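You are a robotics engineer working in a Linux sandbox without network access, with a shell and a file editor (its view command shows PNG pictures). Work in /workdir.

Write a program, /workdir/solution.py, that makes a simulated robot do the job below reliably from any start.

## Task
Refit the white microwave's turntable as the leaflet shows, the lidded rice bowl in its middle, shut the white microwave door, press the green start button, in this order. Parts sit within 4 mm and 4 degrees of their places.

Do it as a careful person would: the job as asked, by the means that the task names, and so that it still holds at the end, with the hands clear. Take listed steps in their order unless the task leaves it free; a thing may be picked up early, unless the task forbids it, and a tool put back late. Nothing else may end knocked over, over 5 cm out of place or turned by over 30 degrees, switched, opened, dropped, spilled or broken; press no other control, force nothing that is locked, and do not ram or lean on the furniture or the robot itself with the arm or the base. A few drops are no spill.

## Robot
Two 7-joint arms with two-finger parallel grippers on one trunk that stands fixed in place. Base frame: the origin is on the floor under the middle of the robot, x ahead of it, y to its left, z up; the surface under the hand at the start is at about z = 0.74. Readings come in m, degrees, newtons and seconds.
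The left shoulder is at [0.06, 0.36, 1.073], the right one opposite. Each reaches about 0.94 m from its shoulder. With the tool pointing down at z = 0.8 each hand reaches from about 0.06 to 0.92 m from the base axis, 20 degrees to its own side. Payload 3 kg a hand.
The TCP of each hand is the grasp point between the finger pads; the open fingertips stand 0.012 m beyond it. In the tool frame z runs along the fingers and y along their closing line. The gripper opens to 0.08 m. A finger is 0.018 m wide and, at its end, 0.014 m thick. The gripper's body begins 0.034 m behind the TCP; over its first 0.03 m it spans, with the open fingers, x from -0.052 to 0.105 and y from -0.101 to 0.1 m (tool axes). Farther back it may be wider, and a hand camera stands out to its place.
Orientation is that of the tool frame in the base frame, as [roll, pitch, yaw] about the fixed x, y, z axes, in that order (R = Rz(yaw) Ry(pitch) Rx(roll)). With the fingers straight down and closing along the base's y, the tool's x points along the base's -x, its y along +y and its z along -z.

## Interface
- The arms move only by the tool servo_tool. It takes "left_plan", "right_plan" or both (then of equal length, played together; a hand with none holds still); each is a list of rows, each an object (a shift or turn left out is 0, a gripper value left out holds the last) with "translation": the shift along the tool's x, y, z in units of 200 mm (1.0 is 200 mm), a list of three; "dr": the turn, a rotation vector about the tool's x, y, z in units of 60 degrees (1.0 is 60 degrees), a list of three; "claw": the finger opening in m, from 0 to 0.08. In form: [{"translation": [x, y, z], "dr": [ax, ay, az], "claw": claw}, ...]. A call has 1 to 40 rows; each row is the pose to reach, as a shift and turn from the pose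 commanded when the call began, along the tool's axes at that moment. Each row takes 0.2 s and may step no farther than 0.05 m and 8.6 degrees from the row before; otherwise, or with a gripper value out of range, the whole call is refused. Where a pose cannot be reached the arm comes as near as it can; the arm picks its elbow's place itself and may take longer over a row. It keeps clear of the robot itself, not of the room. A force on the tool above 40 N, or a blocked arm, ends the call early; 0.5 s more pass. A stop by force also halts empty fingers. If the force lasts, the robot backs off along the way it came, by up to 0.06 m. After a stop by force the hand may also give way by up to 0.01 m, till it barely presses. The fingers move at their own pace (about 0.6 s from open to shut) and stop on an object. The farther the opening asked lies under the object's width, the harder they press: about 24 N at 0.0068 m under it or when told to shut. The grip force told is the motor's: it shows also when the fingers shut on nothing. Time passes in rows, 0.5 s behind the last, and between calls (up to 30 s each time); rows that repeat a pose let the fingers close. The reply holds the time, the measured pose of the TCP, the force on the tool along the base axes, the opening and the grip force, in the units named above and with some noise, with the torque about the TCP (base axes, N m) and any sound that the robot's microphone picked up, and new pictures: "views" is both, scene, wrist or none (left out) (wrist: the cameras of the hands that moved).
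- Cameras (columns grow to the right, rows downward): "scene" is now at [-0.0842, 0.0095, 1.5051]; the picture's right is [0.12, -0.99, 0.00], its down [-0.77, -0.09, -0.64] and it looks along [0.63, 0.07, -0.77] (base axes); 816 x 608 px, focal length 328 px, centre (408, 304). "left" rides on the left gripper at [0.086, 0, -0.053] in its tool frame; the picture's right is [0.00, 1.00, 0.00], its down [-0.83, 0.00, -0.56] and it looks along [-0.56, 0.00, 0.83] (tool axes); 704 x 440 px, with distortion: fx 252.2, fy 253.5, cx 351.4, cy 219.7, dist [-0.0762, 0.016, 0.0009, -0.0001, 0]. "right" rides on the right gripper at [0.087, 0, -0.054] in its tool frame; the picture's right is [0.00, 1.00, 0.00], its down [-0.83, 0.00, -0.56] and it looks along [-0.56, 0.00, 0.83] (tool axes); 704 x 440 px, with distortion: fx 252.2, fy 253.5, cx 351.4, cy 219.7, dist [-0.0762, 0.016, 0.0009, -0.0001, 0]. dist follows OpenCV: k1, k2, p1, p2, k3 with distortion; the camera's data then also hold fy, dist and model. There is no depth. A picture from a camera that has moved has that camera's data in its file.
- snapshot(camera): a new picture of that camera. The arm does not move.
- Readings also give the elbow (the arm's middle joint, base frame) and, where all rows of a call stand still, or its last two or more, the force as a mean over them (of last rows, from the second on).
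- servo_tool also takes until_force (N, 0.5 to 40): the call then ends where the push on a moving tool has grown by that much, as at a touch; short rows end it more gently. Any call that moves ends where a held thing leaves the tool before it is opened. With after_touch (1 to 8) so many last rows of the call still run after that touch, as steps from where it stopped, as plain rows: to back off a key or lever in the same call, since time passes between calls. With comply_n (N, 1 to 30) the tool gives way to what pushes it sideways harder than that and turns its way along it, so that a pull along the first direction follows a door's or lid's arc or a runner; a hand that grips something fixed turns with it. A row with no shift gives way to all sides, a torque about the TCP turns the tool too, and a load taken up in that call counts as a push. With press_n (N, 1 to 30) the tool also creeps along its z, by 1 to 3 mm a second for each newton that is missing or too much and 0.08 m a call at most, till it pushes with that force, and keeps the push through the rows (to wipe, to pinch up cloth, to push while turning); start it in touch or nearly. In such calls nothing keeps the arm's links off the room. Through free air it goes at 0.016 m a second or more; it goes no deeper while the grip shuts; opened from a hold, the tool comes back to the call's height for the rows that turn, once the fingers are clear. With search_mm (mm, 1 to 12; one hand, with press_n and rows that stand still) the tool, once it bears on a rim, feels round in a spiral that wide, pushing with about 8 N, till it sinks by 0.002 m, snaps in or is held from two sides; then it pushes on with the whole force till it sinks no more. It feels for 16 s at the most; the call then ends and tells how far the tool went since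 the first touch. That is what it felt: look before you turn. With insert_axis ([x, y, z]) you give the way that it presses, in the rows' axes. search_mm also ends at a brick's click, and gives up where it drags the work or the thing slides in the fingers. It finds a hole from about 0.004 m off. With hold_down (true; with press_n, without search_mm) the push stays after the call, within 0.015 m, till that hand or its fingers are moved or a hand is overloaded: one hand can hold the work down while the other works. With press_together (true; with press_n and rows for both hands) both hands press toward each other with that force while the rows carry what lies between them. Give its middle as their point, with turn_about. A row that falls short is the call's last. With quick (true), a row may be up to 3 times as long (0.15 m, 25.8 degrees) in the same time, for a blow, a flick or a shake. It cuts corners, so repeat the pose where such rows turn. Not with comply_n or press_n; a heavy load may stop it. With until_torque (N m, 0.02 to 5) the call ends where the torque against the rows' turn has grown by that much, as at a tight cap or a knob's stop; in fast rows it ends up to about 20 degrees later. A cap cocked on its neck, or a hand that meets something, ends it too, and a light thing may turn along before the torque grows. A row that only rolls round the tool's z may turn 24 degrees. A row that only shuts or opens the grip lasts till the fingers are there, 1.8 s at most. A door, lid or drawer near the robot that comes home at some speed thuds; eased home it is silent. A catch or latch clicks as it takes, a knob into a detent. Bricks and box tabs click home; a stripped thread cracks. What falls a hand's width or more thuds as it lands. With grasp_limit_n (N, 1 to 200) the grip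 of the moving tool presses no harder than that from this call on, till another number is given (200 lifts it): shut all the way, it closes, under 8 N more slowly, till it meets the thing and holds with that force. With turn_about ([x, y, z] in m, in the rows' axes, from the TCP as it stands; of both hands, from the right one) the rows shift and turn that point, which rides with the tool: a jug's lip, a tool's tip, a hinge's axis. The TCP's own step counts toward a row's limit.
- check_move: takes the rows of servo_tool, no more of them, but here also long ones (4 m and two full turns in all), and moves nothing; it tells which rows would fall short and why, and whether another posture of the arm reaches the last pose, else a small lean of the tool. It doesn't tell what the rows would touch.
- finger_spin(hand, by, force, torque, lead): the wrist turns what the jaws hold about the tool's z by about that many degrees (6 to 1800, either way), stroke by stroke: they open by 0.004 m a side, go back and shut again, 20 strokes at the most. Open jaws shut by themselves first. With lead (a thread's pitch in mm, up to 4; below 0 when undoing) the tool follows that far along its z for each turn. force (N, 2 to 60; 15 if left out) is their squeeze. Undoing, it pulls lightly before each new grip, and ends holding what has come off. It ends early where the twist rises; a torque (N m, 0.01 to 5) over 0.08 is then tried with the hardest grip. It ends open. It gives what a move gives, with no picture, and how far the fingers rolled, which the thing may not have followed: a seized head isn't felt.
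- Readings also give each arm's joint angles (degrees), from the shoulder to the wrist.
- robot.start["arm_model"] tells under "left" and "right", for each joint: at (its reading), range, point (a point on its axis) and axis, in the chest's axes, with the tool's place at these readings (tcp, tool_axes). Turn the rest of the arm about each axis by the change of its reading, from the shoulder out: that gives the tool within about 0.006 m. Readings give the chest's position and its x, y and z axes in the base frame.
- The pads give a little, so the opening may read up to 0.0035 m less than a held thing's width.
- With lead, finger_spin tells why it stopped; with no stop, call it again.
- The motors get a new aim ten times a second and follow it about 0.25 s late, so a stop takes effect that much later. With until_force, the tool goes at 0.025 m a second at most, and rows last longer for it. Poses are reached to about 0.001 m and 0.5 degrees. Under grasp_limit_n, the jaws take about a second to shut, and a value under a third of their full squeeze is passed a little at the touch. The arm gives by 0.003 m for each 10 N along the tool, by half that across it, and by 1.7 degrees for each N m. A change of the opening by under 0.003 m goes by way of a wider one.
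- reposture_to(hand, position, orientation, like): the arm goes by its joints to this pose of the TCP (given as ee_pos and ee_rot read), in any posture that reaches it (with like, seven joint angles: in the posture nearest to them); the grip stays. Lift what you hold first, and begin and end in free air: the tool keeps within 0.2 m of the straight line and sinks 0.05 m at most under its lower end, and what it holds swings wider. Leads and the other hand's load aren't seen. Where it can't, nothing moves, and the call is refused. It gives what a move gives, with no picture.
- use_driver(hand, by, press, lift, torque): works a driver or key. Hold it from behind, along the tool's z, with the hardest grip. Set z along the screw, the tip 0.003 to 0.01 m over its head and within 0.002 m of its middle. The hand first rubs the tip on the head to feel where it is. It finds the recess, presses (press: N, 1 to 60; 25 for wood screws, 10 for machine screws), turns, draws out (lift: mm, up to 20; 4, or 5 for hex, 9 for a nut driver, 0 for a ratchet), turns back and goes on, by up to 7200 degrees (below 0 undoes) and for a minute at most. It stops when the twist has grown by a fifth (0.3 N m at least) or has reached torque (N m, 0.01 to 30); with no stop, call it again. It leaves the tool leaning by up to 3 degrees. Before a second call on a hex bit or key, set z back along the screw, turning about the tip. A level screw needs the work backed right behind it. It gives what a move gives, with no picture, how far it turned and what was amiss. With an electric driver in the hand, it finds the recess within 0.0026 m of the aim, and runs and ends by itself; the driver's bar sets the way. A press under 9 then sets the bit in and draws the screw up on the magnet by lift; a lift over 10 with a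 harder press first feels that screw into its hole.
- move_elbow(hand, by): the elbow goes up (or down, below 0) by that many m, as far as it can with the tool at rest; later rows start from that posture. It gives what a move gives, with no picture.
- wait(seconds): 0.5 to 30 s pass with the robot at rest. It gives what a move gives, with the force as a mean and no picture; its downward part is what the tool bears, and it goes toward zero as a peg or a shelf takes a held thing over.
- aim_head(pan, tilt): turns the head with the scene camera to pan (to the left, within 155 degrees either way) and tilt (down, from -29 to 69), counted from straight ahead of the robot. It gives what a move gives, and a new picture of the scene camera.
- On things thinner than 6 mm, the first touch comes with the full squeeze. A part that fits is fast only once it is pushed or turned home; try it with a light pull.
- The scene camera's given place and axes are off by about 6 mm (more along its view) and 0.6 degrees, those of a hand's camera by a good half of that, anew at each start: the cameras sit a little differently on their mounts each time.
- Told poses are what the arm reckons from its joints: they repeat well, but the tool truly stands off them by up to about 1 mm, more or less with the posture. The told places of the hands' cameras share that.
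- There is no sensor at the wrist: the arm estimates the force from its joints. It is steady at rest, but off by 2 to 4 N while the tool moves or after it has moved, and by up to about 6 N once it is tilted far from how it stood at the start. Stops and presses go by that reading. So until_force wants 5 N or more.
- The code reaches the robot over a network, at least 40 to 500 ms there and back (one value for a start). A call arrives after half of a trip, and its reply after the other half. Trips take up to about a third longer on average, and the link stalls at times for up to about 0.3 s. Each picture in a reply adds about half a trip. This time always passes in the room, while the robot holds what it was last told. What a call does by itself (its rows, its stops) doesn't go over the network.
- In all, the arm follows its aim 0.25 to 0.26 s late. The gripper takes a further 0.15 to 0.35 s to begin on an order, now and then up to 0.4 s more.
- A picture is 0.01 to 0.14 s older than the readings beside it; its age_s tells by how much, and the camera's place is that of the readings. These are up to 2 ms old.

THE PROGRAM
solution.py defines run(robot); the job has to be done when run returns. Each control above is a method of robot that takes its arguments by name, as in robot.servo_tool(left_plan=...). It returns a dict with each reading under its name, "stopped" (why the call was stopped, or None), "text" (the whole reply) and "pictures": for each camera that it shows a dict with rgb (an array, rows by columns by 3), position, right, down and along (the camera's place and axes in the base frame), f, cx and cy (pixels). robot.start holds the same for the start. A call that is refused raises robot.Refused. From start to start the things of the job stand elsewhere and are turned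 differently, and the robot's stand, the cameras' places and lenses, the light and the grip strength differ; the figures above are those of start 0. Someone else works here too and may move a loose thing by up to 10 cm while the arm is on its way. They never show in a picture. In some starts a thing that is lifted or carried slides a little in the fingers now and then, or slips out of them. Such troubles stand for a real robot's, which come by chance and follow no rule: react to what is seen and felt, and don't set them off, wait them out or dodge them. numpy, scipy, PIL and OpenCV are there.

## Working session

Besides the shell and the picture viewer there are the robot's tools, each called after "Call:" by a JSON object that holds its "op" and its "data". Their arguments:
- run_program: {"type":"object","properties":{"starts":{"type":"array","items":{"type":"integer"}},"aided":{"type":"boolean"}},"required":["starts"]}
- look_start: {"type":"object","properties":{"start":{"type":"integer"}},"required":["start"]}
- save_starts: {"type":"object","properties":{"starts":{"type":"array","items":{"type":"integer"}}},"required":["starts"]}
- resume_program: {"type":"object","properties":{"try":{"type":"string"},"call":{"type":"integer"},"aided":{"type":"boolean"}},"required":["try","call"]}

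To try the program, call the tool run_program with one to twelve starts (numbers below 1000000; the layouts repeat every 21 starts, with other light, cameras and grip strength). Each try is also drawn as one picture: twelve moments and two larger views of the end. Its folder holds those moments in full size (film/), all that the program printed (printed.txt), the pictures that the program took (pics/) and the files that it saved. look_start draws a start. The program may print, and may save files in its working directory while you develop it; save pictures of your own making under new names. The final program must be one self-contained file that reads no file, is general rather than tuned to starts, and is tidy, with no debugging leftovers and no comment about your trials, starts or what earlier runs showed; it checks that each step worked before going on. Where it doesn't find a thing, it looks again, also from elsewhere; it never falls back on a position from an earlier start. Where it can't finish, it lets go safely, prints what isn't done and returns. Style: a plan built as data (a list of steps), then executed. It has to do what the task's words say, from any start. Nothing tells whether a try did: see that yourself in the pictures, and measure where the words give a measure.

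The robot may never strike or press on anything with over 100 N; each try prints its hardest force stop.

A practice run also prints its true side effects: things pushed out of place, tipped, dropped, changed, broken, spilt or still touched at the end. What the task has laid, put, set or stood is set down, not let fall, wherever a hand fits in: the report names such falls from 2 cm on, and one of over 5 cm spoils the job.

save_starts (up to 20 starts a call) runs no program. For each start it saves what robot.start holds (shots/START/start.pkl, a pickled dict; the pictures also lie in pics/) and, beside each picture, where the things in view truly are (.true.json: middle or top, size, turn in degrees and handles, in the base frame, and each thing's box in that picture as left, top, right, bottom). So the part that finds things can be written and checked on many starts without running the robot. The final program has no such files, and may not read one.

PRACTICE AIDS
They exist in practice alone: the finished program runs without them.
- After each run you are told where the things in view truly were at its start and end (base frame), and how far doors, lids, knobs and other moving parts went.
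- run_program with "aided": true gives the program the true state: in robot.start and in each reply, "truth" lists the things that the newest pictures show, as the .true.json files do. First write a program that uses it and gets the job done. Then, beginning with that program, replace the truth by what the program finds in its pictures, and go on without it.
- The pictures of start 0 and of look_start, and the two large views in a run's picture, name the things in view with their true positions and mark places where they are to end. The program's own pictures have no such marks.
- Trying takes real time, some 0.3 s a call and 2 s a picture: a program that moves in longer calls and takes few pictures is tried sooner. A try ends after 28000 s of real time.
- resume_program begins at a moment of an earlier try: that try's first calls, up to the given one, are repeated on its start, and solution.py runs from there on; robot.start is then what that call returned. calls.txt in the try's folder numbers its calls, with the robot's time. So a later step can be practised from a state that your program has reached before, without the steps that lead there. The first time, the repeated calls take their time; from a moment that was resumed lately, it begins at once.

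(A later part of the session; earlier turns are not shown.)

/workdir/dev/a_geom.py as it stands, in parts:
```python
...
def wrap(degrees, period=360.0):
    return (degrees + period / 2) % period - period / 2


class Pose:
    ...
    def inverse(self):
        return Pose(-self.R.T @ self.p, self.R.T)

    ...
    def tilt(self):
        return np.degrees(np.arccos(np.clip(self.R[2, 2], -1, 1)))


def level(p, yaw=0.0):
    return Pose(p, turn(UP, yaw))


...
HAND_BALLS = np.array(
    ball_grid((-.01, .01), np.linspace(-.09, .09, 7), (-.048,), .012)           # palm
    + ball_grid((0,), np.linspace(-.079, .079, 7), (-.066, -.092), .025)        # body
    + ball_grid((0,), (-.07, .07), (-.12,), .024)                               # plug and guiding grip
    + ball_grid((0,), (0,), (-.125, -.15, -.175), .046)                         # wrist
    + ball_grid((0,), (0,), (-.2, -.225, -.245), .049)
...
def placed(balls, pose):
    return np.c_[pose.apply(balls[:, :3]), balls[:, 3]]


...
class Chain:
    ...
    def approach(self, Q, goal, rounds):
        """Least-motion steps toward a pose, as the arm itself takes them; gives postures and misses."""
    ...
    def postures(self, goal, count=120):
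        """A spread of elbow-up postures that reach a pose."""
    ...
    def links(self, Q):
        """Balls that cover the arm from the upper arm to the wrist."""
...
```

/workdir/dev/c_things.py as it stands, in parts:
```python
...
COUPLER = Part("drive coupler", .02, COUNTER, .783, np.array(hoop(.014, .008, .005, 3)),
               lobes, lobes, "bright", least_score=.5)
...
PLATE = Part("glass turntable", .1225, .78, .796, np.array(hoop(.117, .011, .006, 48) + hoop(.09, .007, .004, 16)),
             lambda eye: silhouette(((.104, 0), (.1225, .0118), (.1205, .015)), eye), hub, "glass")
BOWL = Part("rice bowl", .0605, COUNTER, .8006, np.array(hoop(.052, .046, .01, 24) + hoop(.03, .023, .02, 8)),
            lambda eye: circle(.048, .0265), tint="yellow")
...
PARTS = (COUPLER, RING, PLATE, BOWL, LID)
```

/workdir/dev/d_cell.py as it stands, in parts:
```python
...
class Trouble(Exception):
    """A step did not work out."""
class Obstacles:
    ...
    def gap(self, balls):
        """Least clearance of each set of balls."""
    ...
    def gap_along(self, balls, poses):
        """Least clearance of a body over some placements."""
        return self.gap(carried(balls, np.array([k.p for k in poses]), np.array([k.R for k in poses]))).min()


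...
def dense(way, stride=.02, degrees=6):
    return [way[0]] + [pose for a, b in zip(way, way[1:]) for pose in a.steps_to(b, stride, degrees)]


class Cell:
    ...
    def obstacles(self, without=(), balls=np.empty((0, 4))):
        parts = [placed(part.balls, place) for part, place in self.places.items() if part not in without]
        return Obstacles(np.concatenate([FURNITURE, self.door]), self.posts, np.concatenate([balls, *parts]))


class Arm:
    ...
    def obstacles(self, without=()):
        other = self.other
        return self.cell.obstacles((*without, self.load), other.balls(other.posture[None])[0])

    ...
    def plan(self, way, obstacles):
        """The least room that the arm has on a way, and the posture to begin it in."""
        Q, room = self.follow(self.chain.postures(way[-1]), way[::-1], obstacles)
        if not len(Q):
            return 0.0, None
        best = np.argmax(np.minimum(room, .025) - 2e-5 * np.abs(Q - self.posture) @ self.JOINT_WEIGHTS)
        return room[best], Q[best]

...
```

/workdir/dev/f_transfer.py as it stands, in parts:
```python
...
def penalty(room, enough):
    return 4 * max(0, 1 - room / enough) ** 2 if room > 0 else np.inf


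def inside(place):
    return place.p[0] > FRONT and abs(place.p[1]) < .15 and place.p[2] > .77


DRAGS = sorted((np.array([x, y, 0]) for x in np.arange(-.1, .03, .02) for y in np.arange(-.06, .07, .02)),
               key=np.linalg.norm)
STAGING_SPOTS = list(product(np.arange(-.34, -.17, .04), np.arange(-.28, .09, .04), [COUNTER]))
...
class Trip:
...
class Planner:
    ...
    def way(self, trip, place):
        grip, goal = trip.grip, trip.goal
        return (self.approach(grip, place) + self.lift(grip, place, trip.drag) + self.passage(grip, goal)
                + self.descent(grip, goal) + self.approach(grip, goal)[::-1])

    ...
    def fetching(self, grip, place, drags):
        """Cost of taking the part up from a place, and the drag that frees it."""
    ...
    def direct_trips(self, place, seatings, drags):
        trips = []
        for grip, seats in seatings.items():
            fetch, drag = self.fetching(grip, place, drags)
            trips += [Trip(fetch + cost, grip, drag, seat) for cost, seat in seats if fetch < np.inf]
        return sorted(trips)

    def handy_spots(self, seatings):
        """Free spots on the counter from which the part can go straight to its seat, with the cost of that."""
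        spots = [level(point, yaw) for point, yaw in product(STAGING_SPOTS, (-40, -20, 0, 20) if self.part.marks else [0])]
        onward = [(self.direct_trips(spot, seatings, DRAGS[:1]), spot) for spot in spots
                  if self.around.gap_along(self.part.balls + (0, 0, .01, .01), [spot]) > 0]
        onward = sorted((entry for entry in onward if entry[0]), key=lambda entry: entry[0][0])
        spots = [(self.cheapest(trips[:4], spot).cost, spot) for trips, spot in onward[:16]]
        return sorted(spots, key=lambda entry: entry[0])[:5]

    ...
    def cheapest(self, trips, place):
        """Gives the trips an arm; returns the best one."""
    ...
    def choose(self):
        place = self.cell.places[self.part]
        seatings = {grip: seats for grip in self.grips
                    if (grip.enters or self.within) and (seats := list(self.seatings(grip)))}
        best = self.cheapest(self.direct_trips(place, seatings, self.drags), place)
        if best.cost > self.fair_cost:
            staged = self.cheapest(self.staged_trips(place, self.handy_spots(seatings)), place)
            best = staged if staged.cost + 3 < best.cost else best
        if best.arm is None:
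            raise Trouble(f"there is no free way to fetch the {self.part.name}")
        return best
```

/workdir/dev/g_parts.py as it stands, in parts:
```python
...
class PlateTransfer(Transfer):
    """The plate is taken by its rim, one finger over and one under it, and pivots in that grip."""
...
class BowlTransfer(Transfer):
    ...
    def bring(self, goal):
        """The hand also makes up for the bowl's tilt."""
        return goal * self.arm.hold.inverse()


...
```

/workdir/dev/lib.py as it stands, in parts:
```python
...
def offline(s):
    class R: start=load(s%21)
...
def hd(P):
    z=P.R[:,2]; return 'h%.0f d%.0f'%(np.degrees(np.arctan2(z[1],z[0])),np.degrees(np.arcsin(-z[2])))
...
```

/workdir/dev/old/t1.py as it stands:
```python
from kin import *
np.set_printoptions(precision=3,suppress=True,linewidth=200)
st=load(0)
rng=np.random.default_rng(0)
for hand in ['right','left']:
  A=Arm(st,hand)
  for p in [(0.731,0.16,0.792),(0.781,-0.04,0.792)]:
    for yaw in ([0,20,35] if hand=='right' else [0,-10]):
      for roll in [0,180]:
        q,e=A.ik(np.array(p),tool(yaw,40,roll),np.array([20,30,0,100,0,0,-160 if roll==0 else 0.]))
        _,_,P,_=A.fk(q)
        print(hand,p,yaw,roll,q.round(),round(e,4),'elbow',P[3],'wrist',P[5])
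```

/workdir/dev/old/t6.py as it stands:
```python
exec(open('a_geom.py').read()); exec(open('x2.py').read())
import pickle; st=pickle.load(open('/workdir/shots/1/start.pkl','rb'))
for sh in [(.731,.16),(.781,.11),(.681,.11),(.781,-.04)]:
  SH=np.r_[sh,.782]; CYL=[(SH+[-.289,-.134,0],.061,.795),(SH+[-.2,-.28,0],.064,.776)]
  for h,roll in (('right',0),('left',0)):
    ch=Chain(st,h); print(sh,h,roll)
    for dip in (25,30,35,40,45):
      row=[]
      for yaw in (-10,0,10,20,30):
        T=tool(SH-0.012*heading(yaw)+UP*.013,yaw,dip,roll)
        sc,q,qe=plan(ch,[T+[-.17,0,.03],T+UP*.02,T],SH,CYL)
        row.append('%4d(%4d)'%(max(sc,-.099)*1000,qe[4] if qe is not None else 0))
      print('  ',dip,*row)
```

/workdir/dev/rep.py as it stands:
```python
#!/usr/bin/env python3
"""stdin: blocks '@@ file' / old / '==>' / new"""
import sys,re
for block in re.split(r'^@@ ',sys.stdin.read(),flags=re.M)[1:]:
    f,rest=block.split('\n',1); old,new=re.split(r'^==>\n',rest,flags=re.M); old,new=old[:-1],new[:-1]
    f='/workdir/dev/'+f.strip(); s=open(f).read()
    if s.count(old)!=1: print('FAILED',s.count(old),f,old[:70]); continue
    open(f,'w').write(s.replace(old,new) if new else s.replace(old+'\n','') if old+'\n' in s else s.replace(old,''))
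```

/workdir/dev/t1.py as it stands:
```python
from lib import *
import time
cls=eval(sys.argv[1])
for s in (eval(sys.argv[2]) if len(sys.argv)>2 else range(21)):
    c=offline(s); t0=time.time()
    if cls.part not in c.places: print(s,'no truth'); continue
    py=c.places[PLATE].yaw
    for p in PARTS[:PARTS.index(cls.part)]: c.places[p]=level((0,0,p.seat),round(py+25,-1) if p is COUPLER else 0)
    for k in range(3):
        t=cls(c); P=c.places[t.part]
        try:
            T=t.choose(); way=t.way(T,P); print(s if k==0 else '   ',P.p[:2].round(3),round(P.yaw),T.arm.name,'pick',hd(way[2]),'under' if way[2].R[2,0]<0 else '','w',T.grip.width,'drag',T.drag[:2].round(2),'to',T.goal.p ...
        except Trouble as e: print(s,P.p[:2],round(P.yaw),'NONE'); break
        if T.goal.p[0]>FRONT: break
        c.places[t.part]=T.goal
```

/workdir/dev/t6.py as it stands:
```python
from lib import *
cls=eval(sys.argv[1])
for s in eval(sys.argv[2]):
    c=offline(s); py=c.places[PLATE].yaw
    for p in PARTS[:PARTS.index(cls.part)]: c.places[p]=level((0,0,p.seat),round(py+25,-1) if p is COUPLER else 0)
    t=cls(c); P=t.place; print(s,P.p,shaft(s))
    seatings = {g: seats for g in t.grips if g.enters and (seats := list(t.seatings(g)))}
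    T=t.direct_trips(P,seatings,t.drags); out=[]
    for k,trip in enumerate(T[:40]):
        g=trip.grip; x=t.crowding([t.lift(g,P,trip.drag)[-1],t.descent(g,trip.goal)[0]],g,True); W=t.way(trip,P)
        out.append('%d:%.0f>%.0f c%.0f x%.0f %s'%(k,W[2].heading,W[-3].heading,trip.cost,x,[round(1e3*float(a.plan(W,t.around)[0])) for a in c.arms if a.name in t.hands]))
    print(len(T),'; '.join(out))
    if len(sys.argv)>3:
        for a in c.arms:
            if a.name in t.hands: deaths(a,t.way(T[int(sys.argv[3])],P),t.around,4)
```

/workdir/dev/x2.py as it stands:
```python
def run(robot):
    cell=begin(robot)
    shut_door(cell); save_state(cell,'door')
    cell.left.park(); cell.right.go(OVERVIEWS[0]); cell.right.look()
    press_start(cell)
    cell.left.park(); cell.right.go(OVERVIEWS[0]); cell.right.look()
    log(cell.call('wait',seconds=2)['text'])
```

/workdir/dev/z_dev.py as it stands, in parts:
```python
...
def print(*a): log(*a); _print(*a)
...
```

```bash
cd /workdir/dev; cat > t7.py <<'E'
from lib import *
s=int(sys.argv[1])
c=offline(s); py=c.places[PLATE].yaw
for p in PARTS[:2]: c.places[p]=level((0,0,p.seat),round(py+25,-1) if p is COUPLER else 0)
t=PlateTransfer(c); P=t.place; a=c.right
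seatings = {g: seats for g in t.grips if g.enters and (seats := list(t.seatings(g)))}
trip=t.direct_trips(P,seatings,t.drags)[0]; W=t.way(trip,P)
Q=a.chain.postures(W[-1],400); Q=Q[(Q[:,4]<0)&(Q[:,1]>0)]; Q=Q[np.argsort(Q[:,2])][::max(1,len(Q)//7)]
rows=[]
for k in range(len(W)-1,-1,-1):
    for pose in dense([W[min(k+1,len(W)-1)],W[k]]): Q,m=a.chain.approach(Q,pose,3)
    G=t.around.gap(a.chain.links(Q))
    rows.append('%2d %s %-8s '%(k,W[k].p.round(2),hd(W[k]))+' | '.join('%4.0f %4.0f %3.0f %4.0f %3.0f'%(q[2],q[4],q[5],q[6],g*1e3) for q,g in zip(Q,G)))
print('\n'.join(rows[::-1]))
E
python3 t7.py 11; cat /tmp/tc.txt | sed 's/  */ /g' | cut -c1-160
```

```text
 0 [-0.23 -0.38  0.83] h-26 d30  -77  -27 -62   52  29 |  -69  -13 -53   16  67 |  -59 -157  29  117  64 |  -51 -153  34  104  77 |  -19 -150  42   86  95 |   12 -150  46   77  96 |   51 -151  55   61  81 |   68 -159  69   34  34
 1 [-0.21 -0.38  0.81] h-26 d30  -76  -25 -60   53  27 |  -68  -11 -52   16  66 |  -55 -158  30  120  60 |  -47 -154  34  108  70 |  -19 -151  42   88  88 |   12 -151  48   77  90 |   48 -153  57   59  72 |   64 -161  68   34  21
 2 [-0.18 -0.4   0.81] h-26 d30  -80  -25 -60   52  26 |  -70  -13 -52   16  66 |  -53 -161  28  121  58 |  -46 -157  31  109  66 |  -19 -153  39   88  83 |   11 -152  45   75  85 |   46 -154  54   57  57 |   63 -160  65   32   5
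 3 [-0.18 -0.4   0.85] h-26 d-0  -60   -2 -32   56 -22 |  -58   29 -35   18  22 |  -54 -134  57  118  51 |  -46 -138  66  110  57 |  -18 -148  79   94  75 |   10 -156  87   83  78 |   41 -170  93   65  63 |   55 -189  93   44   5
 4 [-0.18 -0.4   0.92] h-26 d-0  -72   -7 -40   54  -9 |  -67   19 -42   17  44 |  -65 -140  53  114  55 |  -56 -143  63  103  72 |  -21 -150  74   88  95 |   11 -154  78   81  97 |   50 -163  84   68  83 |   66 -182  89   41  31
 5 [-0.29 -0.35  0.92] h-48 d-0  -69  -24   1   45  36 |  -59   18   1   14  29 |  -68  -96  55   86  66 |  -52 -103  71   83  76 |  -10 -108  84   80  75 |   23 -112  91   78  76 |   64 -124 110   70  74 |   69 -166 134   38  19
 6 [-0.36 -0.28  0.92] h-49 d-0  -68  -22  22   43  -6 |  -57   17  22   16  -8 |  -66  -80  65   79  50 |  -45  -87  79   81  51 |   -1  -91  90   81  51 |   33  -94  96   80  51 |   71 -107 122   76  48 |   68 -162 156   40  19
 7 [-0.39 -0.21  0.92] h-46 d-0  -69  -19  37   41 -14 |  -61   14  37   17   7 |  -59  -68  73   74  69 |  -37  -74  84   78  69 |    7  -79  94   80  69 |   40  -83 102   81  69 |   71  -96 131   81  58 |   68 -160 170   41  45
 8 [-0.41 -0.11  0.92] h-37 d-0  -70  -20  42   39 -18 |  -65   11  40   16  20 |  -53  -66  75   71  81 |  -31  -72  85   74  94 |   12  -78  97   77  97 |   44  -83 108   78  88 |   70  -97 134   78  54 |   71 -161 170   38  67
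 9 [-0.38 -0.04  0.92] h-23 d-0  -72  -26  28   40 -33 |  -66   10  26   15  -2 |  -53  -78  68   72  75 |  -31  -85  80   73  79 |   12  -92  94   74  78 |   42  -98 105   73  79 |   66 -112 127   68  56 |   71 -163 154   34  66
10 [-0.32 -0.    0.92] h-15 d-0  -75  -29  12   43 -23 |  -69   10  10   14 -17 |  -54  -91  60   75  50 |  -34  -98  73   74  51 |    8 -106  88   71  55 |   37 -113  99   68  60 |   61 -127 115   60  59 |   70 -167 135   31  62
11 [-0.22 -0.01  0.91] h-0 d-0   -80  -22 -20   50  28 |  -72   13 -19   16  29 |  -56 -121  50   93  58 |  -40 -126  62   86  73 |   -0 -134  76   76  85 |   28 -140  84   69  80 |   51 -150  93   58  64 |   67 -176 103   32  54
12 [-0.11  0.    0.87] h-0 d-0   -87  -17 -17   50  25 |  -79   15 -17   17 -26 |  -50 -123  44   96  50 |  -37 -129  54   89  54 |   -3 -140  69   76  62 |   22 -149  77   66  60 |   42 -160  84   54  47 |   60 -180  89   33   5
13 [-0.11  0.    0.86] h-0 d-0   -86  -16 -16   51  23 |  -78   15 -16   18 -32 |  -50 -123  45   96  50 |  -36 -128  54   90  53 |   -3 -140  69   76  61 |   22 -150  78   66  59 |   41 -160  84   54  39 |   60 -180  89   34  -1
14 [-0.1   0.    0.81] h-0 d35   -76  -52 -28   44  45 |  -63  -24 -21    4  26 |  -46 -126   3   86  35 |  -35 -121  11   72  36 |   -1 -123  27   54  41 |   26 -128  39   44  47 |   47 -134  51   33  51 |   68 -148  67   15  43
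15 [-0.14  0.    0.81] h-0 d35   -78  -50 -30   44  45 |  -64  -22 -23    5  29 |  -46 -128   7   88  52 |  -35 -124  14   75  57 |   -1 -124  30   58  65 |   27 -128  42   47  61 |   49 -134  54   36  52 |   68 -148  71   17  45
16 [-0.16  0.    0.83] h-0 d35   -79  -51 -31   44  50 |  -66  -22 -24    5  47 |  -49 -128   8   88  54 |  -36 -123  16   75  61 |   -0 -124  32   58  71 |   28 -127  43   49  66 |   50 -133  55   38  54 |   70 -147  74   19  60
```

```bash
cd /workdir/dev; sed -i 's/t.around,4)/t.around,int(sys.argv[4]) if len(sys.argv)>4 else 4)/' t6.py; python3 t6.py PlateTransfer [11] 0 50 | tail -36; cat /tmp/tc.txt | sed 's/  */ /g' | cut -c1-160
```

```text
   5/65 [-0.1   0.    0.82] q[-92, -86, 107, 113, -29, -25, 23] miss
   5/65 [-0.1   0.    0.82] q[-96, -75, 122, 115, 6, -23, -22] link 10 [-0.33 -0.05  0.83]
   5/65 [-0.1   0.    0.82] q[-5, 48, 38, 109, -137, 51, 43] miss
   5/65 [-0.1   0.    0.82] q[-11, 52, 45, 110, -139, 55, 39] miss
   5/65 [-0.1   0.    0.82] q[3, 45, 30, 109, -135, 47, 47] miss
   5/65 [-0.1   0.    0.82] q[-1, 46, 34, 109, -136, 49, 46] miss
   5/65 [-0.1   0.    0.82] q[14, 42, 18, 107, -132, 41, 53] miss
   5/65 [-0.1   0.    0.82] q[10, 43, 22, 108, -133, 43, 51] miss
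   5/65 [-0.1   0.    0.82] q[23, 40, 8, 107, -130, 38, 57] miss
   5/65 [-0.1   0.    0.82] q[31, 40, -1, 106, -129, 34, 61] miss
   5/65 [-0.1   0.    0.82] q[38, 41, -9, 105, -128, 31, 64] miss
   5/65 [-0.1   0.    0.82] q[51, 44, -24, 103, -126, 24, 71] miss
   5/65 [-0.1   0.    0.82] q[58, 46, -31, 102, -126, 21, 76] miss
   5/65 [-0.1   0.    0.82] q[52, 44, -24, 103, -126, 24, 71] miss
   5/65 [-0.1   0.    0.82] q[64, 50, -39, 101, -127, 16, 82] miss
   5/65 [-0.1   0.    0.82] q[68, 53, -44, 100, -127, 13, 86] miss
   5/65 [-0.1   0.    0.82] q[66, 52, -42, 100, -127, 14, 84] miss
   5/65 [-0.1   0.    0.82] q[66, 51, -41, 100, -127, 15, 83] miss
   5/65 [-0.1   0.    0.82] q[84, 75, -58, 115, 7, -23, -23] miss
   5/65 [-0.1   0.    0.82] q[88, 83, -69, 114, -20, -24, 11] miss
   5/65 [-0.1   0.    0.82] q[87, 82, -67, 115, -17, -24, 6] miss
   5/65 [-0.1   0.    0.82] q[87, 81, -66, 115, -14, -24, 3] miss
   5/65 [-0.1   0.    0.82] q[86, 80, -65, 115, -11, -24, -1] miss
   5/65 [-0.1   0.    0.82] q[86, 78, -63, 115, -6, -23, -7] link 10 [-0.33 -0.08  0.84]
   5/65 [-0.1   0.    0.82] q[84, 75, -59, 115, 4, -23, -20] link 10 [-0.33 -0.06  0.83]
   5/65 [-0.1   0.    0.82] q[89, 91, -78, 111, -39, -27, 37] miss
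   5/65 [-0.1   0.    0.82] q[90, 94, -80, 109, -43, -29, 43] miss
   6/65 [-0.1   0.    0.83] q[-35, 91, 72, 116, -168, 77, 12] j5
   6/65 [-0.1   0.    0.83] q[-33, 86, 70, 116, -165, 76, 15] j5
   6/65 [-0.1   0.    0.83] q[71, 67, -36, 108, 48, -35, -74] j6
   7/65 [-0.1   0.    0.84] q[76, 72, -41, 107, 50, -37, -69] link 12 [-0.33 -0.04  0.82]
   9/65 [-0.11  0.    0.85] q[159, -66, -123, 118, -169, 83, 39] j5
   10/65 [-0.11  0.    0.86] q[-12, 58, 48, 118, -166, 87, 48] j5
   51/65 [-0.18 -0.4   0.92] q[-62, 31, 56, 150, -166, 86, 63] j5
   51/65 [-0.18 -0.4   0.92] q[-64, 32, 57, 151, -167, 86, 62] j5
   60/65 [-0.18 -0.4   0.81] q[55, 44, -53, 132, -161, 28, 121] j7
```

```bash
cd /workdir/dev; export OMP_NUM_THREADS=1 OPENBLAS_NUM_THREADS=1; pkill -f t1.py; python3 rep.py <<'E'
@@ d_cell.py
                alive = (room > 0) & (miss < .01)
==>
                alive = (room > 0) & (miss < .03)
E
(python3 -u t1.py CouplerTransfer > /tmp/tc.txt 2>&1 &) ; python3 t1.py PlateTransfer [6,11,12,14,16,17] 2>&1 | cut -c1-150;  python3 t1.py LidTransfer 2>&1 | sed 's/  */ /g'| cut -c1-150; python3 t1.py BowlTransfer [0,2,5,6,7,11,12] 2>&1 | sed 's/  */ /g'| cut -c1-150; cat /tmp/tc.txt | sed 's/  */ /g' | cut -c1-160
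```

```text
6 [-0.109 -0.433] 8 right pick h-24 d30  w 0.008 drag [0. 0.] to [0. 0.] 32 h-0 d35 cost 2.7 [0.022] gap 6.1 11.7 0s
11 [-0.107 -0.437] 6 right pick h-26 d30  w 0.008 drag [0. 0.] to [0. 0.] 32 h-0 d35 cost 2.8 [0.016] gap 6.1 11.7 1s
12 [-0.139 -0.469] -3 right pick h-23 d30  w 0.008 drag [0. 0.] to [0. 0.] 20 h0 d35 cost 2.5 [0.012] gap 13.5 11.7 1s
14 [-0.115 -0.452] 2 right pick h-30 d30  w 0.008 drag [0. 0.] to [0. 0.] 32 h-0 d35 cost 2.7 [0.02] gap 6.1 11.7 0s
16 [-0.109 -0.454] -5 right pick h-25 d30  w 0.008 drag [0. 0.] to [0. 0.] 20 h0 d35 cost 2.6 [0.02] gap 6.1 11.7 0s
17 [-0.082 -0.47 ] -4 right pick h-24 d30  w 0.008 drag [0. 0.] to [0. 0.] 20 h0 d35 cost 4.5 [0.016] gap 6.1 11.7 1s
0 [-0.206 -0.272] 5 right pick h-25 d47 under w 0.021 drag [-0.04 0. ] to [0. 0.] 30 h-0 d22 cost 7.0 [0.018] gap 4.6 4.1 1s
1 [-0.187 -0.272] -3 right pick h-18 d47 under w 0.021 drag [-0.04 -0.04] to [0. 0.] 10 h-5 d22 cost 8.3 [0.018] gap 4.6 3.9 3s
2 [-0.228 -0.273] 6 left pick h51 d47 under w 0.021 drag [-0.02 0. ] to [0. 0.] -30 h15 d22 cost 6.5 [0.023] gap 10.4 3.0 2s
3 [-0.192 -0.275] -7 right pick h-7 d47 under w 0.021 drag [-0.04 0. ] to [0. 0.] 10 h10 d22 cost 8.3 [0.014] gap 4.6 3.5 3s
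4 [-0.217 -0.276] -3 right pick h-33 d47 under w 0.021 drag [-0.02 0. ] to [0. 0.] 30 h-0 d22 cost 6.8 [0.02] gap 4.6 4.1 2s
5 [-0.223 -0.271] -8 right pick h-38 d47 under w 0.021 drag [-0.02 0. ] to [0. 0.] 30 h-0 d22 cost 6.9 [0.022] gap 4.6 4.1 2s
6 [-0.236 -0.276] 8 right pick h-37 d47 under w 0.021 drag [0. 0.] to [0. 0.] 40 h-5 d22 cost 6.8 [0.023] gap 4.6 3.9 4s
7 [-0.225 -0.267] 0 right pick h-30 d47 under w 0.021 drag [-0.02 0. ] to [0. 0.] 30 h-0 d22 cost 6.9 [0.017] gap 4.6 4.1 2s
8 [-0.223 -0.28 ] -4 left pick h41 d47 under w 0.021 drag [-0.02 0. ] to [0. 0.] -40 h5 d22 cost 6.0 [0.013] gap 10.4 3.9 2s
9 [-0.236 -0.262] 0 right pick h-30 d47 under w 0.021 drag [0. 0.] to [0. 0.] 30 h-0 d22 cost 6.6 [0.018] gap 4.6 4.1 2s
10 [-0.223 -0.282] -10 right pick h-25 d47 under w 0.021 drag [-0.02 0. ] to [0. 0.] 10 h-5 d22 cost 6.9 [0.018] gap 4.6 3.9 2s
11 [-0.229 -0.275] 6 right pick h-39 d47 under w 0.021 drag [-0.02 0. ] to [0. 0.] 40 h-5 d22 cost 7.0 [0.02] gap 4.6 3.9 3s
12 [-0.232 -0.289] -3 left pick h42 d47 under w 0.021 drag [0. 0.] to [0. 0.] -40 h5 d22 cost 8.3 [0.006] gap 19.1 3.9 6s
13 [-0.203 -0.287] -6 right pick h39 d47 under w 0.021 drag [-0.04 0. ] to [0. 0.] -40 h5 d22 cost 8.0 [0.01] gap 5.7 3.9 4s
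14 [-0.223 -0.28 ] 2 left pick h-28 d47 under w 0.021 drag [-0.02 0. ] to [0. 0.] 30 h-0 d22 cost 7.8 [0.019] gap 4.6 4.1 4s
15 [-0.179 -0.298] 14 left pick h29 d47 under w 0.021 drag [-0.04 -0.02] to [0. 0.] -10 h5 d22 cost 12.2 [0.006] gap 4.6 3.9 5s
16 [-0.198 -0.272] -5 left pick h10 d47 under w 0.021 drag [-0.04 0. ] to [0. 0.] -10 h5 d22 cost 8.5 [0.019] gap 4.6 3.9 3s
17 [-0.171 -0.288] -4 right pick h41 d47 under w 0.021 drag [-0.04 -0.04] to [0. 0.] -30 h15 d22 cost 12.7 [0.008] gap 4.6 3.0 5s
18 [-0.187 -0.277] 7 right pick h7 d47 under w 0.021 drag [-0.04 -0.04] to [0. 0.] 10 h10 d22 cost 8.4 [0.014] gap 4.6 3.5 3s
19 [-0.202 -0.272] -1 right pick h-16 d47 under w 0.021 drag [-0.04 0. ] to [0. 0.] 10 h-5 d22 cost 7.3 [0.017] gap 4.6 3.9 2s
20 [-0.208 -0.287] 0 right pick h-30 d47 under w 0.021 drag [-0.02 -0.02] to [0. 0.] 20 h-10 d22 cost 9.9 [0.01] gap 4.6 3.5 7s
0 [-0.289 -0.134] 0 right pick h-19 d30 w 0.005 drag [0. 0.] to [0. 0.] 0 h-19 d30 cost 3.7 [0.019] gap 26.3 4.7 1s
2 [-0.289 -0.134] 0 right pick h-19 d30 w 0.005 drag [0. 0.] to [0. 0.] 0 h-19 d30 cost 3.7 [0.021] gap 26.3 4.7 1s
5 [-0.256 -0.118] 7 right pick h-42 d30 w 0.005 drag [0. 0.] to [0. 0.] 30 h-19 d30 cost 3.8 [0.021] gap 26.3 4.7 1s
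6 [-0.289 -0.134] 0 right pick h-49 d30 w 0.005 drag [0. 0.] to [0. 0.] 30 h-19 d30 cost 3.8 [0.019] gap 26.3 4.7 1s
7 [-0.289 -0.134] 0 right pick h-49 d30 w 0.005 drag [0. 0.] to [0. 0.] 30 h-19 d30 cost 4.1 [0.014] gap 26.3 4.7 2s
11 [-0.289 -0.134] 0 right pick h-19 d30 w 0.005 drag [0. 0.] to [0. 0.] 0 h-19 d30 cost 3.8 [0.017] gap 26.3 4.7 2s
12 [-0.28 -0.139] 5 right pick h-44 d30 w 0.005 drag [0. 0.] to [0. 0.] 30 h-19 d30 cost 4.5 [0.013] gap 26.3 4.7 4s
0 [-0.222 0.015] -3 right pick h27 d58 w 0.03 drag [0. 0.] to [-0.34 -0.2 ] 0 h30 d58 cost 7.9 [0.029] gap 15.1 24.6 14s
 [-0.34 -0.2 ] 0 right pick h0 d40 w 0.0337 drag [0. 0.] to [0. 0.] 20 h20 d40 cost 6.6 [0.007] gap 19.5 6.7 15s
1 [-0.202 -0.036] 4 right pick h4 d70 under w 0.0086 drag [0. 0.] to [-0.3 -0.28] -40 h-40 d70 cost 7.8 [0.028] gap 11.6 10.3 12s
 [-0.3 -0.28] -40 left pick h80 d40 w 0.0337 drag [0. 0.] to [0. 0.] -100 h20 d40 cost 5.3 [0.01] gap 21.6 6.7 13s
2 [-0.226 0.077] -8 right pick h52 d44 w 0.0337 drag [0. 0.] to [-0.34 -0.24] 0 h60 d44 cost 8.5 [0.03] gap 10.0 10.7 8s
 [-0.34 -0.24] 0 left pick h0 d40 w 0.0337 drag [0. 0.] to [0. 0.] 20 h20 d40 cost 7.2 [0.008] gap 20.9 6.7 8s
3 [-0.172 -0.082] -2 right pick h-14 d83 w 0.0337 drag [0. 0.] to [-0.34 -0.04] -20 h-32 d83 cost 9.7 [0.043] gap 10.8 16.4 9s
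 [-0.34 -0.04] -20 right pick h-20 d40 w 0.0337 drag [0. 0.] to [0. 0.] 0 h0 d40 cost 4.8 [0.016] gap 19.6 6.7 10s
4 [-0.183 -0.111] 17 right pick h-31 d83 under w 0.0337 drag [0. 0.] to [-0.34 -0.24] 120 h72 d83 cost 16.6 [0.032] gap 3.4 15.9 7s
 [-0.34 -0.24] 120 left pick h-0 d40 w 0.0337 drag [0. 0.] to [0. 0.] 140 h20 d40 cost 6.4 [0.008] gap 20.9 6.7 8s
5 [-0.343 -0.271] -17 left pick h-17 d40 w 0.0337 drag [0. 0.] to [0. 0.] 10 h10 d40 cost 3.6 [0.013] gap 26.7 6.7 1s
6 [-0.16 -0.005] -28 right pick h-28 d70 w 0.0337 drag [0. 0.] to [-0.34 -0.24] 20 h20 d70 cost 12.0 [0.026] gap 12.6 29.9 9s
 [-0.34 -0.24] 20 left pick h20 d40 w 0.0337 drag [0. 0.] to [0. 0.] 20 h20 d40 cost 5.4 [0.015] gap 22.5 6.7 9s
7 [-0.145 -0.041] 8 right pick h-10 d70 under w 0.03 drag [-0.02 -0.02] to [-0.34 -0.24] 80 h62 d70 cost 16.8 [0.026] gap 11.9 27.5 11s
 [-0.34 -0.24] 80 left pick h80 d40 w 0.0337 drag [0. 0.] to [0. 0.] 20 h20 d40 cost 7.2 [0.011] gap 5.7 6.7 12s
```

```bash
cd /workdir/dev; export OMP_NUM_THREADS=1 OPENBLAS_NUM_THREADS=1; sed -n '16,60p' /tmp/tc.txt | sed 's/  */ /g' | cut -c1-130; python3 rep.py <<'E'
@@ f_transfer.py
    def __init__(self, cell):
        self.cell = cell
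        self.around = cell.obstacles(PARTS[:PARTS.index(self.part) + 1])
==>
    def __init__(self, cell, ignoring=None):
        self.cell = cell
        fitted = [part for part, place in cell.places.items() if inside(place)]
        self.around = cell.obstacles([self.part, ignoring, *fitted])
@@ f_transfer.py
    def handy_spots(self, seatings):
        """Free spots on the counter from which the part can go straight to its seat, with the cost of that."""
        spots = [level(point, yaw) for point, yaw in product(STAGING_SPOTS, (-40, -20, 0, 20) if self.part.marks else [0])]
        onward = [(self.direct_trips(spot, seatings, DRAGS[:1]), spot) for spot in spots
                  if self.around.gap_along(self.part.balls + (0, 0, .01, .01), [spot]) > 0]
        onward = sorted((entry for entry in onward if entry[0]), key=lambda entry: entry[0][0])
        spots = [(self.cheapest(trips[:4], spot).cost, spot) for trips, spot in onward[:16]]
        return sorted(spots, key=lambda entry: entry[0])[:5]

    def staged_trips(self, place, spots):
        fetches = sorted(((*self.fetching(grip, place, self.drags), grip) for grip in self.grips),
                         key=lambda fetch: fetch[0])
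        trips = []
        for (fetch, drag, grip), (onward, spot), third in product(fetches[:8], spots, (0, 120, 240)):
            goal = level(spot.p, spot.yaw + third)
            cost = fetch + self.fetching(grip, goal, DRAGS[:1])[0] + abs(wrap(goal.yaw - place.yaw)) / 90
            trips.append(Trip(onward + cost, grip, drag, goal))
        return sorted(trips)
==>
    def fetches(self):
        """The beginnings of trips, the cheapest first."""
        fetches = ((grip, *self.fetching(grip, self.place, self.drags)) for grip in self.grips)
        return sorted(Trip(cost, grip, drag) for grip, cost, drag in fetches)

    def free_spots(self):
        spots = [level(*spot) for spot in product(STAGING_SPOTS, (-40, -20, 0, 20) if self.part.marks else [0])]
        return [spot for spot in spots if self.around.gap_along(self.part.balls + (0, 0, .01, .01), [spot]) > 0]

    def handy_spots(self, seatings):
        """Free spots on the counter from which the part can go straight to its seat, with the cost of that."""
        onward = [(self.direct_trips(spot, seatings, DRAGS[:1]), spot) for spot in self.free_spots()]
        onward = sorted((entry for entry in onward if entry[0]), key=lambda entry: entry[0][0])
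        return [(self.cheapest(trips[:4], spot).cost, spot) for trips, spot in onward[:16]]

    def staged_trip(self, spots):
        """The best trip to any of some (cost, spot) on the counter."""
        trips, spots = [], sorted(spots, key=lambda entry: entry[0])[:5]
        for fetch, (onward, spot), yaw in product(self.fetches()[:8], spots, range(0, 360, 120 if self.part.marks else 20)):
            goal = level(spot.p, spot.yaw + yaw)
            cost = self.fetching(fetch.grip, goal, DRAGS[:1])[0] + abs(wrap(goal.yaw - self.place.yaw)) / 90
            trips.append(Trip(fetch.cost + cost + onward, fetch.grip, fetch.drag, goal))
        return self.cheapest(sorted(trips), self.place)
@@ f_transfer.py
        place = self.cell.places[self.part]
        seatings = {grip: seats for grip in self.grips
                    if (grip.enters or self.within) and (seats := list(self.seatings(grip)))}
        best = self.cheapest(self.direct_trips(place, seatings, self.drags), place)
        if best.cost > self.fair_cost:
            staged = self.cheapest(self.staged_trips(place, self.handy_spots(seatings)), place)
            best = staged if staged.cost + 3 < best.cost else best
        if best.arm is None:
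            raise Trouble(f"there is no free way to fetch the {self.part.name}")
        return best
==>
        seatings = {grip: seats for grip in self.grips
                    if (grip.enters or self.within) and (seats := list(self.seatings(grip)))}
        direct = self.cheapest(self.direct_trips(self.place, seatings, self.drags), self.place)
        staged = self.staged_trip(self.handy_spots(seatings)) if direct.cost > self.fair_cost else Trip()
        return staged if staged.cost + 3 < direct.cost else direct

    def footprint(self):
        """Balls that cover the hand where it is low over the counter as it takes the part."""
        way = self.approach(self.fetches()[0].grip, self.place)
        balls = np.concatenate([placed(HAND_BALLS, pose) for pose in way])
        return balls[balls[:, 2] - balls[:, 3] < .82]
@@ g_parts.py
    def run(self, trip):
        self.arm, self.grip = trip.arm, trip.grip
==>
    def run(self, trip):
        if trip.arm is None:
            raise Trouble(f"there is no free way to fetch the {self.part.name}")
        self.arm, self.grip = trip.arm, trip.grip
@@ g_parts.py
    def bring(self, goal):
        """The hand also makes up for the bowl's tilt."""
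        return goal * self.arm.hold.inverse()
==>
    def bring(self, goal):
        """The hand also makes up for the bowl's tilt."""
        return goal * self.arm.hold.inverse()

    def out_of_the_way(self):
        """The trip to where the bowl least hampers the fetching of the parts that go in before it."""
        earlier = [kind(self.cell, BOWL) for kind in (CouplerTransfer, RingTransfer, PlateTransfer)]
        hands = np.concatenate([transfer.footprint() for transfer in earlier])
        return self.staged_trip([(3 * penalty((cdist([spot.p[:2]], hands[:, :2]) - hands[:, 3]).min() - .04, .08), spot)
                                 for spot in self.free_spots()])
@@ h_job.py
            transfer = kind(cell)
            transfer.run(transfer.choose())
==>
            transfer, trip = next_trip(cell, kind)
            transfer.run(trip)
@@ h_job.py
def fit(kind):
==>
def next_trip(cell, kind):
    """A part's best trip, or first one that takes the bowl out of its way; and the transfer that makes it."""
    transfer = kind(cell)
    trip = transfer.choose()
    if trip.cost > 10 and kind.part.seat < BOWL.seat and kind(cell, BOWL).choose().cost + 4 < trip.cost:
        mover = BowlTransfer(cell)
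        aside = mover.out_of_the_way()
        if aside.arm and np.linalg.norm(aside.goal.p - mover.place.p) > .02:
            return mover, aside
    return transfer, trip


def fit(kind):
E
cat > t1.py <<'E'
from lib import *
import time
kinds=[CouplerTransfer,RingTransfer,PlateTransfer,BowlTransfer,LidTransfer]
first,last=[int(k) for k in sys.argv[1].split('-')]
for s in (eval(sys.argv[2]) if len(sys.argv)>2 else range(21)):
    c=offline(s); py=c.places[PLATE].yaw; print('==',s)
    for p in PARTS[:first]: c.places[p]=level((0,0,p.seat),round(py+25,-1) if p is COUPLER else 0)
    for cls in kinds[first:last+1]:
        for k in range(4):
            t0=time.time(); t,T=next_trip(c,cls); P=t.place
            if T.arm is None: print(t.part.name,P.p[:2],round(P.yaw),'NONE'); c.places[t.part]=level((0,0,t.part.seat),round(py+25,-1)); break
            way=t.way(T,P); print(' ',t.part.name[-4:],P.p[:2].round(3),round(P.yaw),T.arm.name[0],hd(way[2]),'u' if way[2].R[2,0]<0 else '','w',T.grip.width,'drag',T.drag[:2].round(2),'to',T.goal.p[:2].round(2),round(T.goal.yaw),hd(way[-3]),'cost %.1f'%T.cost,'room %.0f'%(1e3*T.arm.plan(way,t.around)[0]),'gap %.0f %.0f'%(1e3*t.around.gap_along(HAND_BALLS,way[:3]),1e3*t.around.gap_along(HAND_BALLS,dense(way[-5:]))),'%.0fs'%(time.time()-t0),flush=True)
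            c.places[t.part]=T.goal
            if inside(T.goal): break
E
sleep 30; (python3 t1.py 0-3 [4,11,18] > /tmp/t2.txt 2>&1 &); python3 t1.py 0-3 [8,20,19] 2>&1 | sed 's/  */ /g'; sleep 10; sed 's/  */ /g' /tmp/t2.txt
```

```text
8 [-0.1634 -0.1428] -53 NONE
9 [-0.241 0.067] 5 right pick h65 d58 w 0.0086 drag [0. 0.] to [-0.34 -0.24] -40 h20 d58 cost 9.4 [0.015] gap 13.0 39.7 11s
 [-0.34 -0.24] -40 left pick h80 d40 w 0.0337 drag [0. 0.] to [0. 0.] -100 h20 d40 cost 7.4 [0.011] gap 5.7 6.7 12s
10 [-0.216 0.08 ] 12 right pick h72 d70 under w 0.0086 drag [0. 0.] to [-0.34 -0.2 ] 0 h60 d70 cost 8.4 [0.037] gap 8.4 22.9 10s
 [-0.34 -0.2 ] 0 right pick h0 d40 w 0.0337 drag [0. 0.] to [0. 0.] 20 h20 d40 cost 6.0 [0.007] gap 19.5 6.7 11s
11 [-0.187 -0.086] 19 left pick h-11 d83 w 0.03 drag [0. 0.] to [-0.34 -0.24] 120 h90 d83 cost 14.9 [0.044] gap 5.0 19.2 7s
 [-0.34 -0.24] 120 left pick h-0 d40 w 0.0337 drag [0. 0.] to [0. 0.] 140 h20 d40 cost 5.5 [0.013] gap 20.9 6.7 7s
12 [-0.176 -0.043] -10 right pick h-70 d83 w 0.0086 drag [0. 0.] to [-0.34 -0.28] -20 h-80 d83 cost 11.4 [0.023] gap 10.4 27.0 15s
 [-0.34 -0.28] -20 right pick h-20 d40 w 0.0337 drag [0. 0.] to [0. 0.] 20 h20 d40 cost 7.2 [0.007] gap 7.7 6.7 15s
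== 8
 bowl [-0.3 -0.133] -4 r h-30 d30 w 0.005 drag [0. 0.] to [-0.34 -0.28] 0 h-26 d30 cost 1.3 room 23 gap 15 25 43s
 pler [-0.163 -0.143] -53 r h7 d58 u w 0.0086 drag [-0.02 0. ] to [-0.34 -0.08] -20 h40 d58 cost 12.2 room 28 gap 5 26 37s
 pler [-0.34 -0.08] -20 l h100 d40 w 0.0337 drag [0. 0.] to [0. 0.] -100 h20 d40 cost 6.8 room 12 gap 6 7 2s
 ring [-0.213 0.068] 23 l h73 d42 w 0.006 drag [-0.02 -0.04] to [0. 0.] -10 h40 d42 cost 7.2 room 25 gap 8 8 7s
 able [-0.131 -0.46 ] -4 r h-20 d30 w 0.008 drag [0. 0.] to [0. 0.] 16 h-0 d35 cost 1.5 room 16 gap 11 12 1s
 bowl [-0.34 -0.28] 0 r h-79 d30 w 0.005 drag [0. 0.] to [0. 0.] 60 h-19 d30 cost 3.9 room 20 gap 30 5 5s
== 20
 bowl [-0.311 -0.143] -2 r h-51 d30 w 0.005 drag [0. 0.] to [-0.34 -0.28] 0 h-49 d30 cost 2.4 room 19 gap 28 27 39s
 pler [-0.179 -0.159] -4 r h-4 d58 u w 0.0337 drag [0. 0.] to [-0.34 0. ] 20 h20 d58 cost 14.4 room 27 gap 5 25 22s
 pler [-0.34 0. ] 20 r h20 d40 w 0.0337 drag [0. 0.] to [0. 0.] 20 h20 d40 cost 8.0 room 3 gap 23 7 12s
 ring [-0.203 0.07 ] -135 r h-25 d42 w 0.006 drag [-0.04 -0.04] to [0. 0.] -140 h-30 d42 cost 15.2 room 20 gap 4 5 7s
 able [-0.104 -0.461] 0 r h-20 d30 w 0.008 drag [0. 0.] to [0. 0.] 20 h0 d35 cost 3.0 room 14 gap 6 12 1s
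 bowl [-0.34 -0.28] 0 r h-79 d30 w 0.005 drag [0. 0.] to [0. 0.] 60 h-19 d30 cost 3.9 room 17 gap 26 5 2s
== 19
 bowl [-0.289 -0.134] 0 r h-49 d30 w 0.005 drag [0. 0.] to [-0.34 -0.2 ] 0 h-49 d30 cost 8.0 room 43 gap 26 40 27s
 pler [-0.193 -0.098] 33 r h3 d58 w 0.03 drag [0. 0.] to [-0.34 0. ] 20 h-10 d58 cost 6.8 room 37 gap 24 26 10s
 pler [-0.34 0. ] 20 r h20 d40 w 0.0337 drag [0. 0.] to [0. 0.] 10 h10 d40 cost 5.3 room 9 gap 23 7 1s
 ring [-0.235 0.061] 3 r h63 d42 w 0.006 drag [ 0. -0.02] to [0. 0.] -10 h50 d42 cost 8.1 room 22 gap 8 6 4s
 able [-0.102 -0.448] -1 r h-13 d30 w 0.008 drag [0. 0.] to [0. 0.] 12 h0 d35 cost 2.9 room 15 gap 6 12 0s
 bowl [-0.34 -0.2 ] 0 r h-19 d30 w 0.005 drag [0. 0.] to [0. 0.] 0 h-19 d30 cost 3.7 room 21 gap 45 5 1s
== 4
 bowl [-0.289 -0.134] 0 r h-49 d30 w 0.005 drag [0. 0.] to [-0.34 -0.28] 0 h-49 d30 cost 0.0 room 28 gap 26 40 22s
 pler [-0.183 -0.111] 17 l h17 d40 w 0.0337 drag [-0.02 0. ] to [0. 0.] 20 h20 d40 cost 6.0 room 34 gap 6 7 1s
 ring [-0.234 0.05 ] 6 r h66 d42 w 0.006 drag [ 0. -0.02] to [0. 0.] -10 h50 d42 cost 7.1 room 22 gap 8 6 5s
 able [-0.123 -0.455] -3 r h-15 d30 w 0.008 drag [0. 0.] to [0. 0.] 12 h0 d35 cost 2.2 room 19 gap 9 12 1s
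 bowl [-0.34 -0.28] 0 r h-19 d30 w 0.005 drag [0. 0.] to [0. 0.] 0 h-19 d30 cost 3.7 room 19 gap 45 5 1s
== 11
 bowl [-0.289 -0.134] 0 r h-26 d30 w 0.005 drag [0. 0.] to [-0.34 -0.24] 0 h-26 d30 cost 1.2 room 24 gap 21 25 22s
 pler [-0.187 -0.086] 19 l h19 d40 w 0.0337 drag [0. 0.] to [0. 0.] 20 h20 d40 cost 7.4 room 17 gap 6 7 1s
 ring [-0.26 0.062] -2 l h68 d42 w 0.006 drag [ 0. -0.02] to [0. 0.] -20 h50 d42 cost 11.6 room 27 gap 8 6 8s
 able [-0.107 -0.437] 6 r h-26 d30 w 0.008 drag [0. 0.] to [0. 0.] 32 h-0 d35 cost 4.6 room 16 gap 5 12 1s
 bowl [-0.34 -0.24] 0 r h-79 d30 w 0.005 drag [0. 0.] to [0. 0.] 60 h-19 d30 cost 3.9 room 18 gap 30 5 4s
== 18
 bowl [-0.289 -0.134] 0 r h-49 d30 w 0.005 drag [0. 0.] to [-0.34 -0.2 ] 0 h-49 d30 cost 0.7 room 43 gap 26 40 36s
 pler [-0.147 -0.1 ] 17 r h-43 d70 u w 0.0086 drag [-0.02 0. ] to [-0.26 0.04] 140 h80 d70 cost 13.1 room 26 gap 7 29 25s
 pler [-0.26 0.04] 140 r h20 d40 w 0.0337 drag [0. 0.] to [0. 0.] 140 h20 d40 cost 7.0 room 13 gap 6 7 1s
 ring [-0.233 0.065] 7 r h67 d42 w 0.006 drag [ 0. -0.02] to [0. 0.] -10 h50 d42 cost 8.2 room 22 gap 8 6 4s
 able [-0.063 -0.437] 7 r h-13 d30 w 0.008 drag [0. 0.] to [0. 0.] 20 h0 d35 cost 2.6 room 18 gap 6 12 0s
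 bowl [-0.34 -0.2 ] 0 r h-19 d30 w 0.005 drag [0. 0.] to [0. 0.] 0 h-19 d30 cost 3.7 room 21 gap 45 5 1s
```

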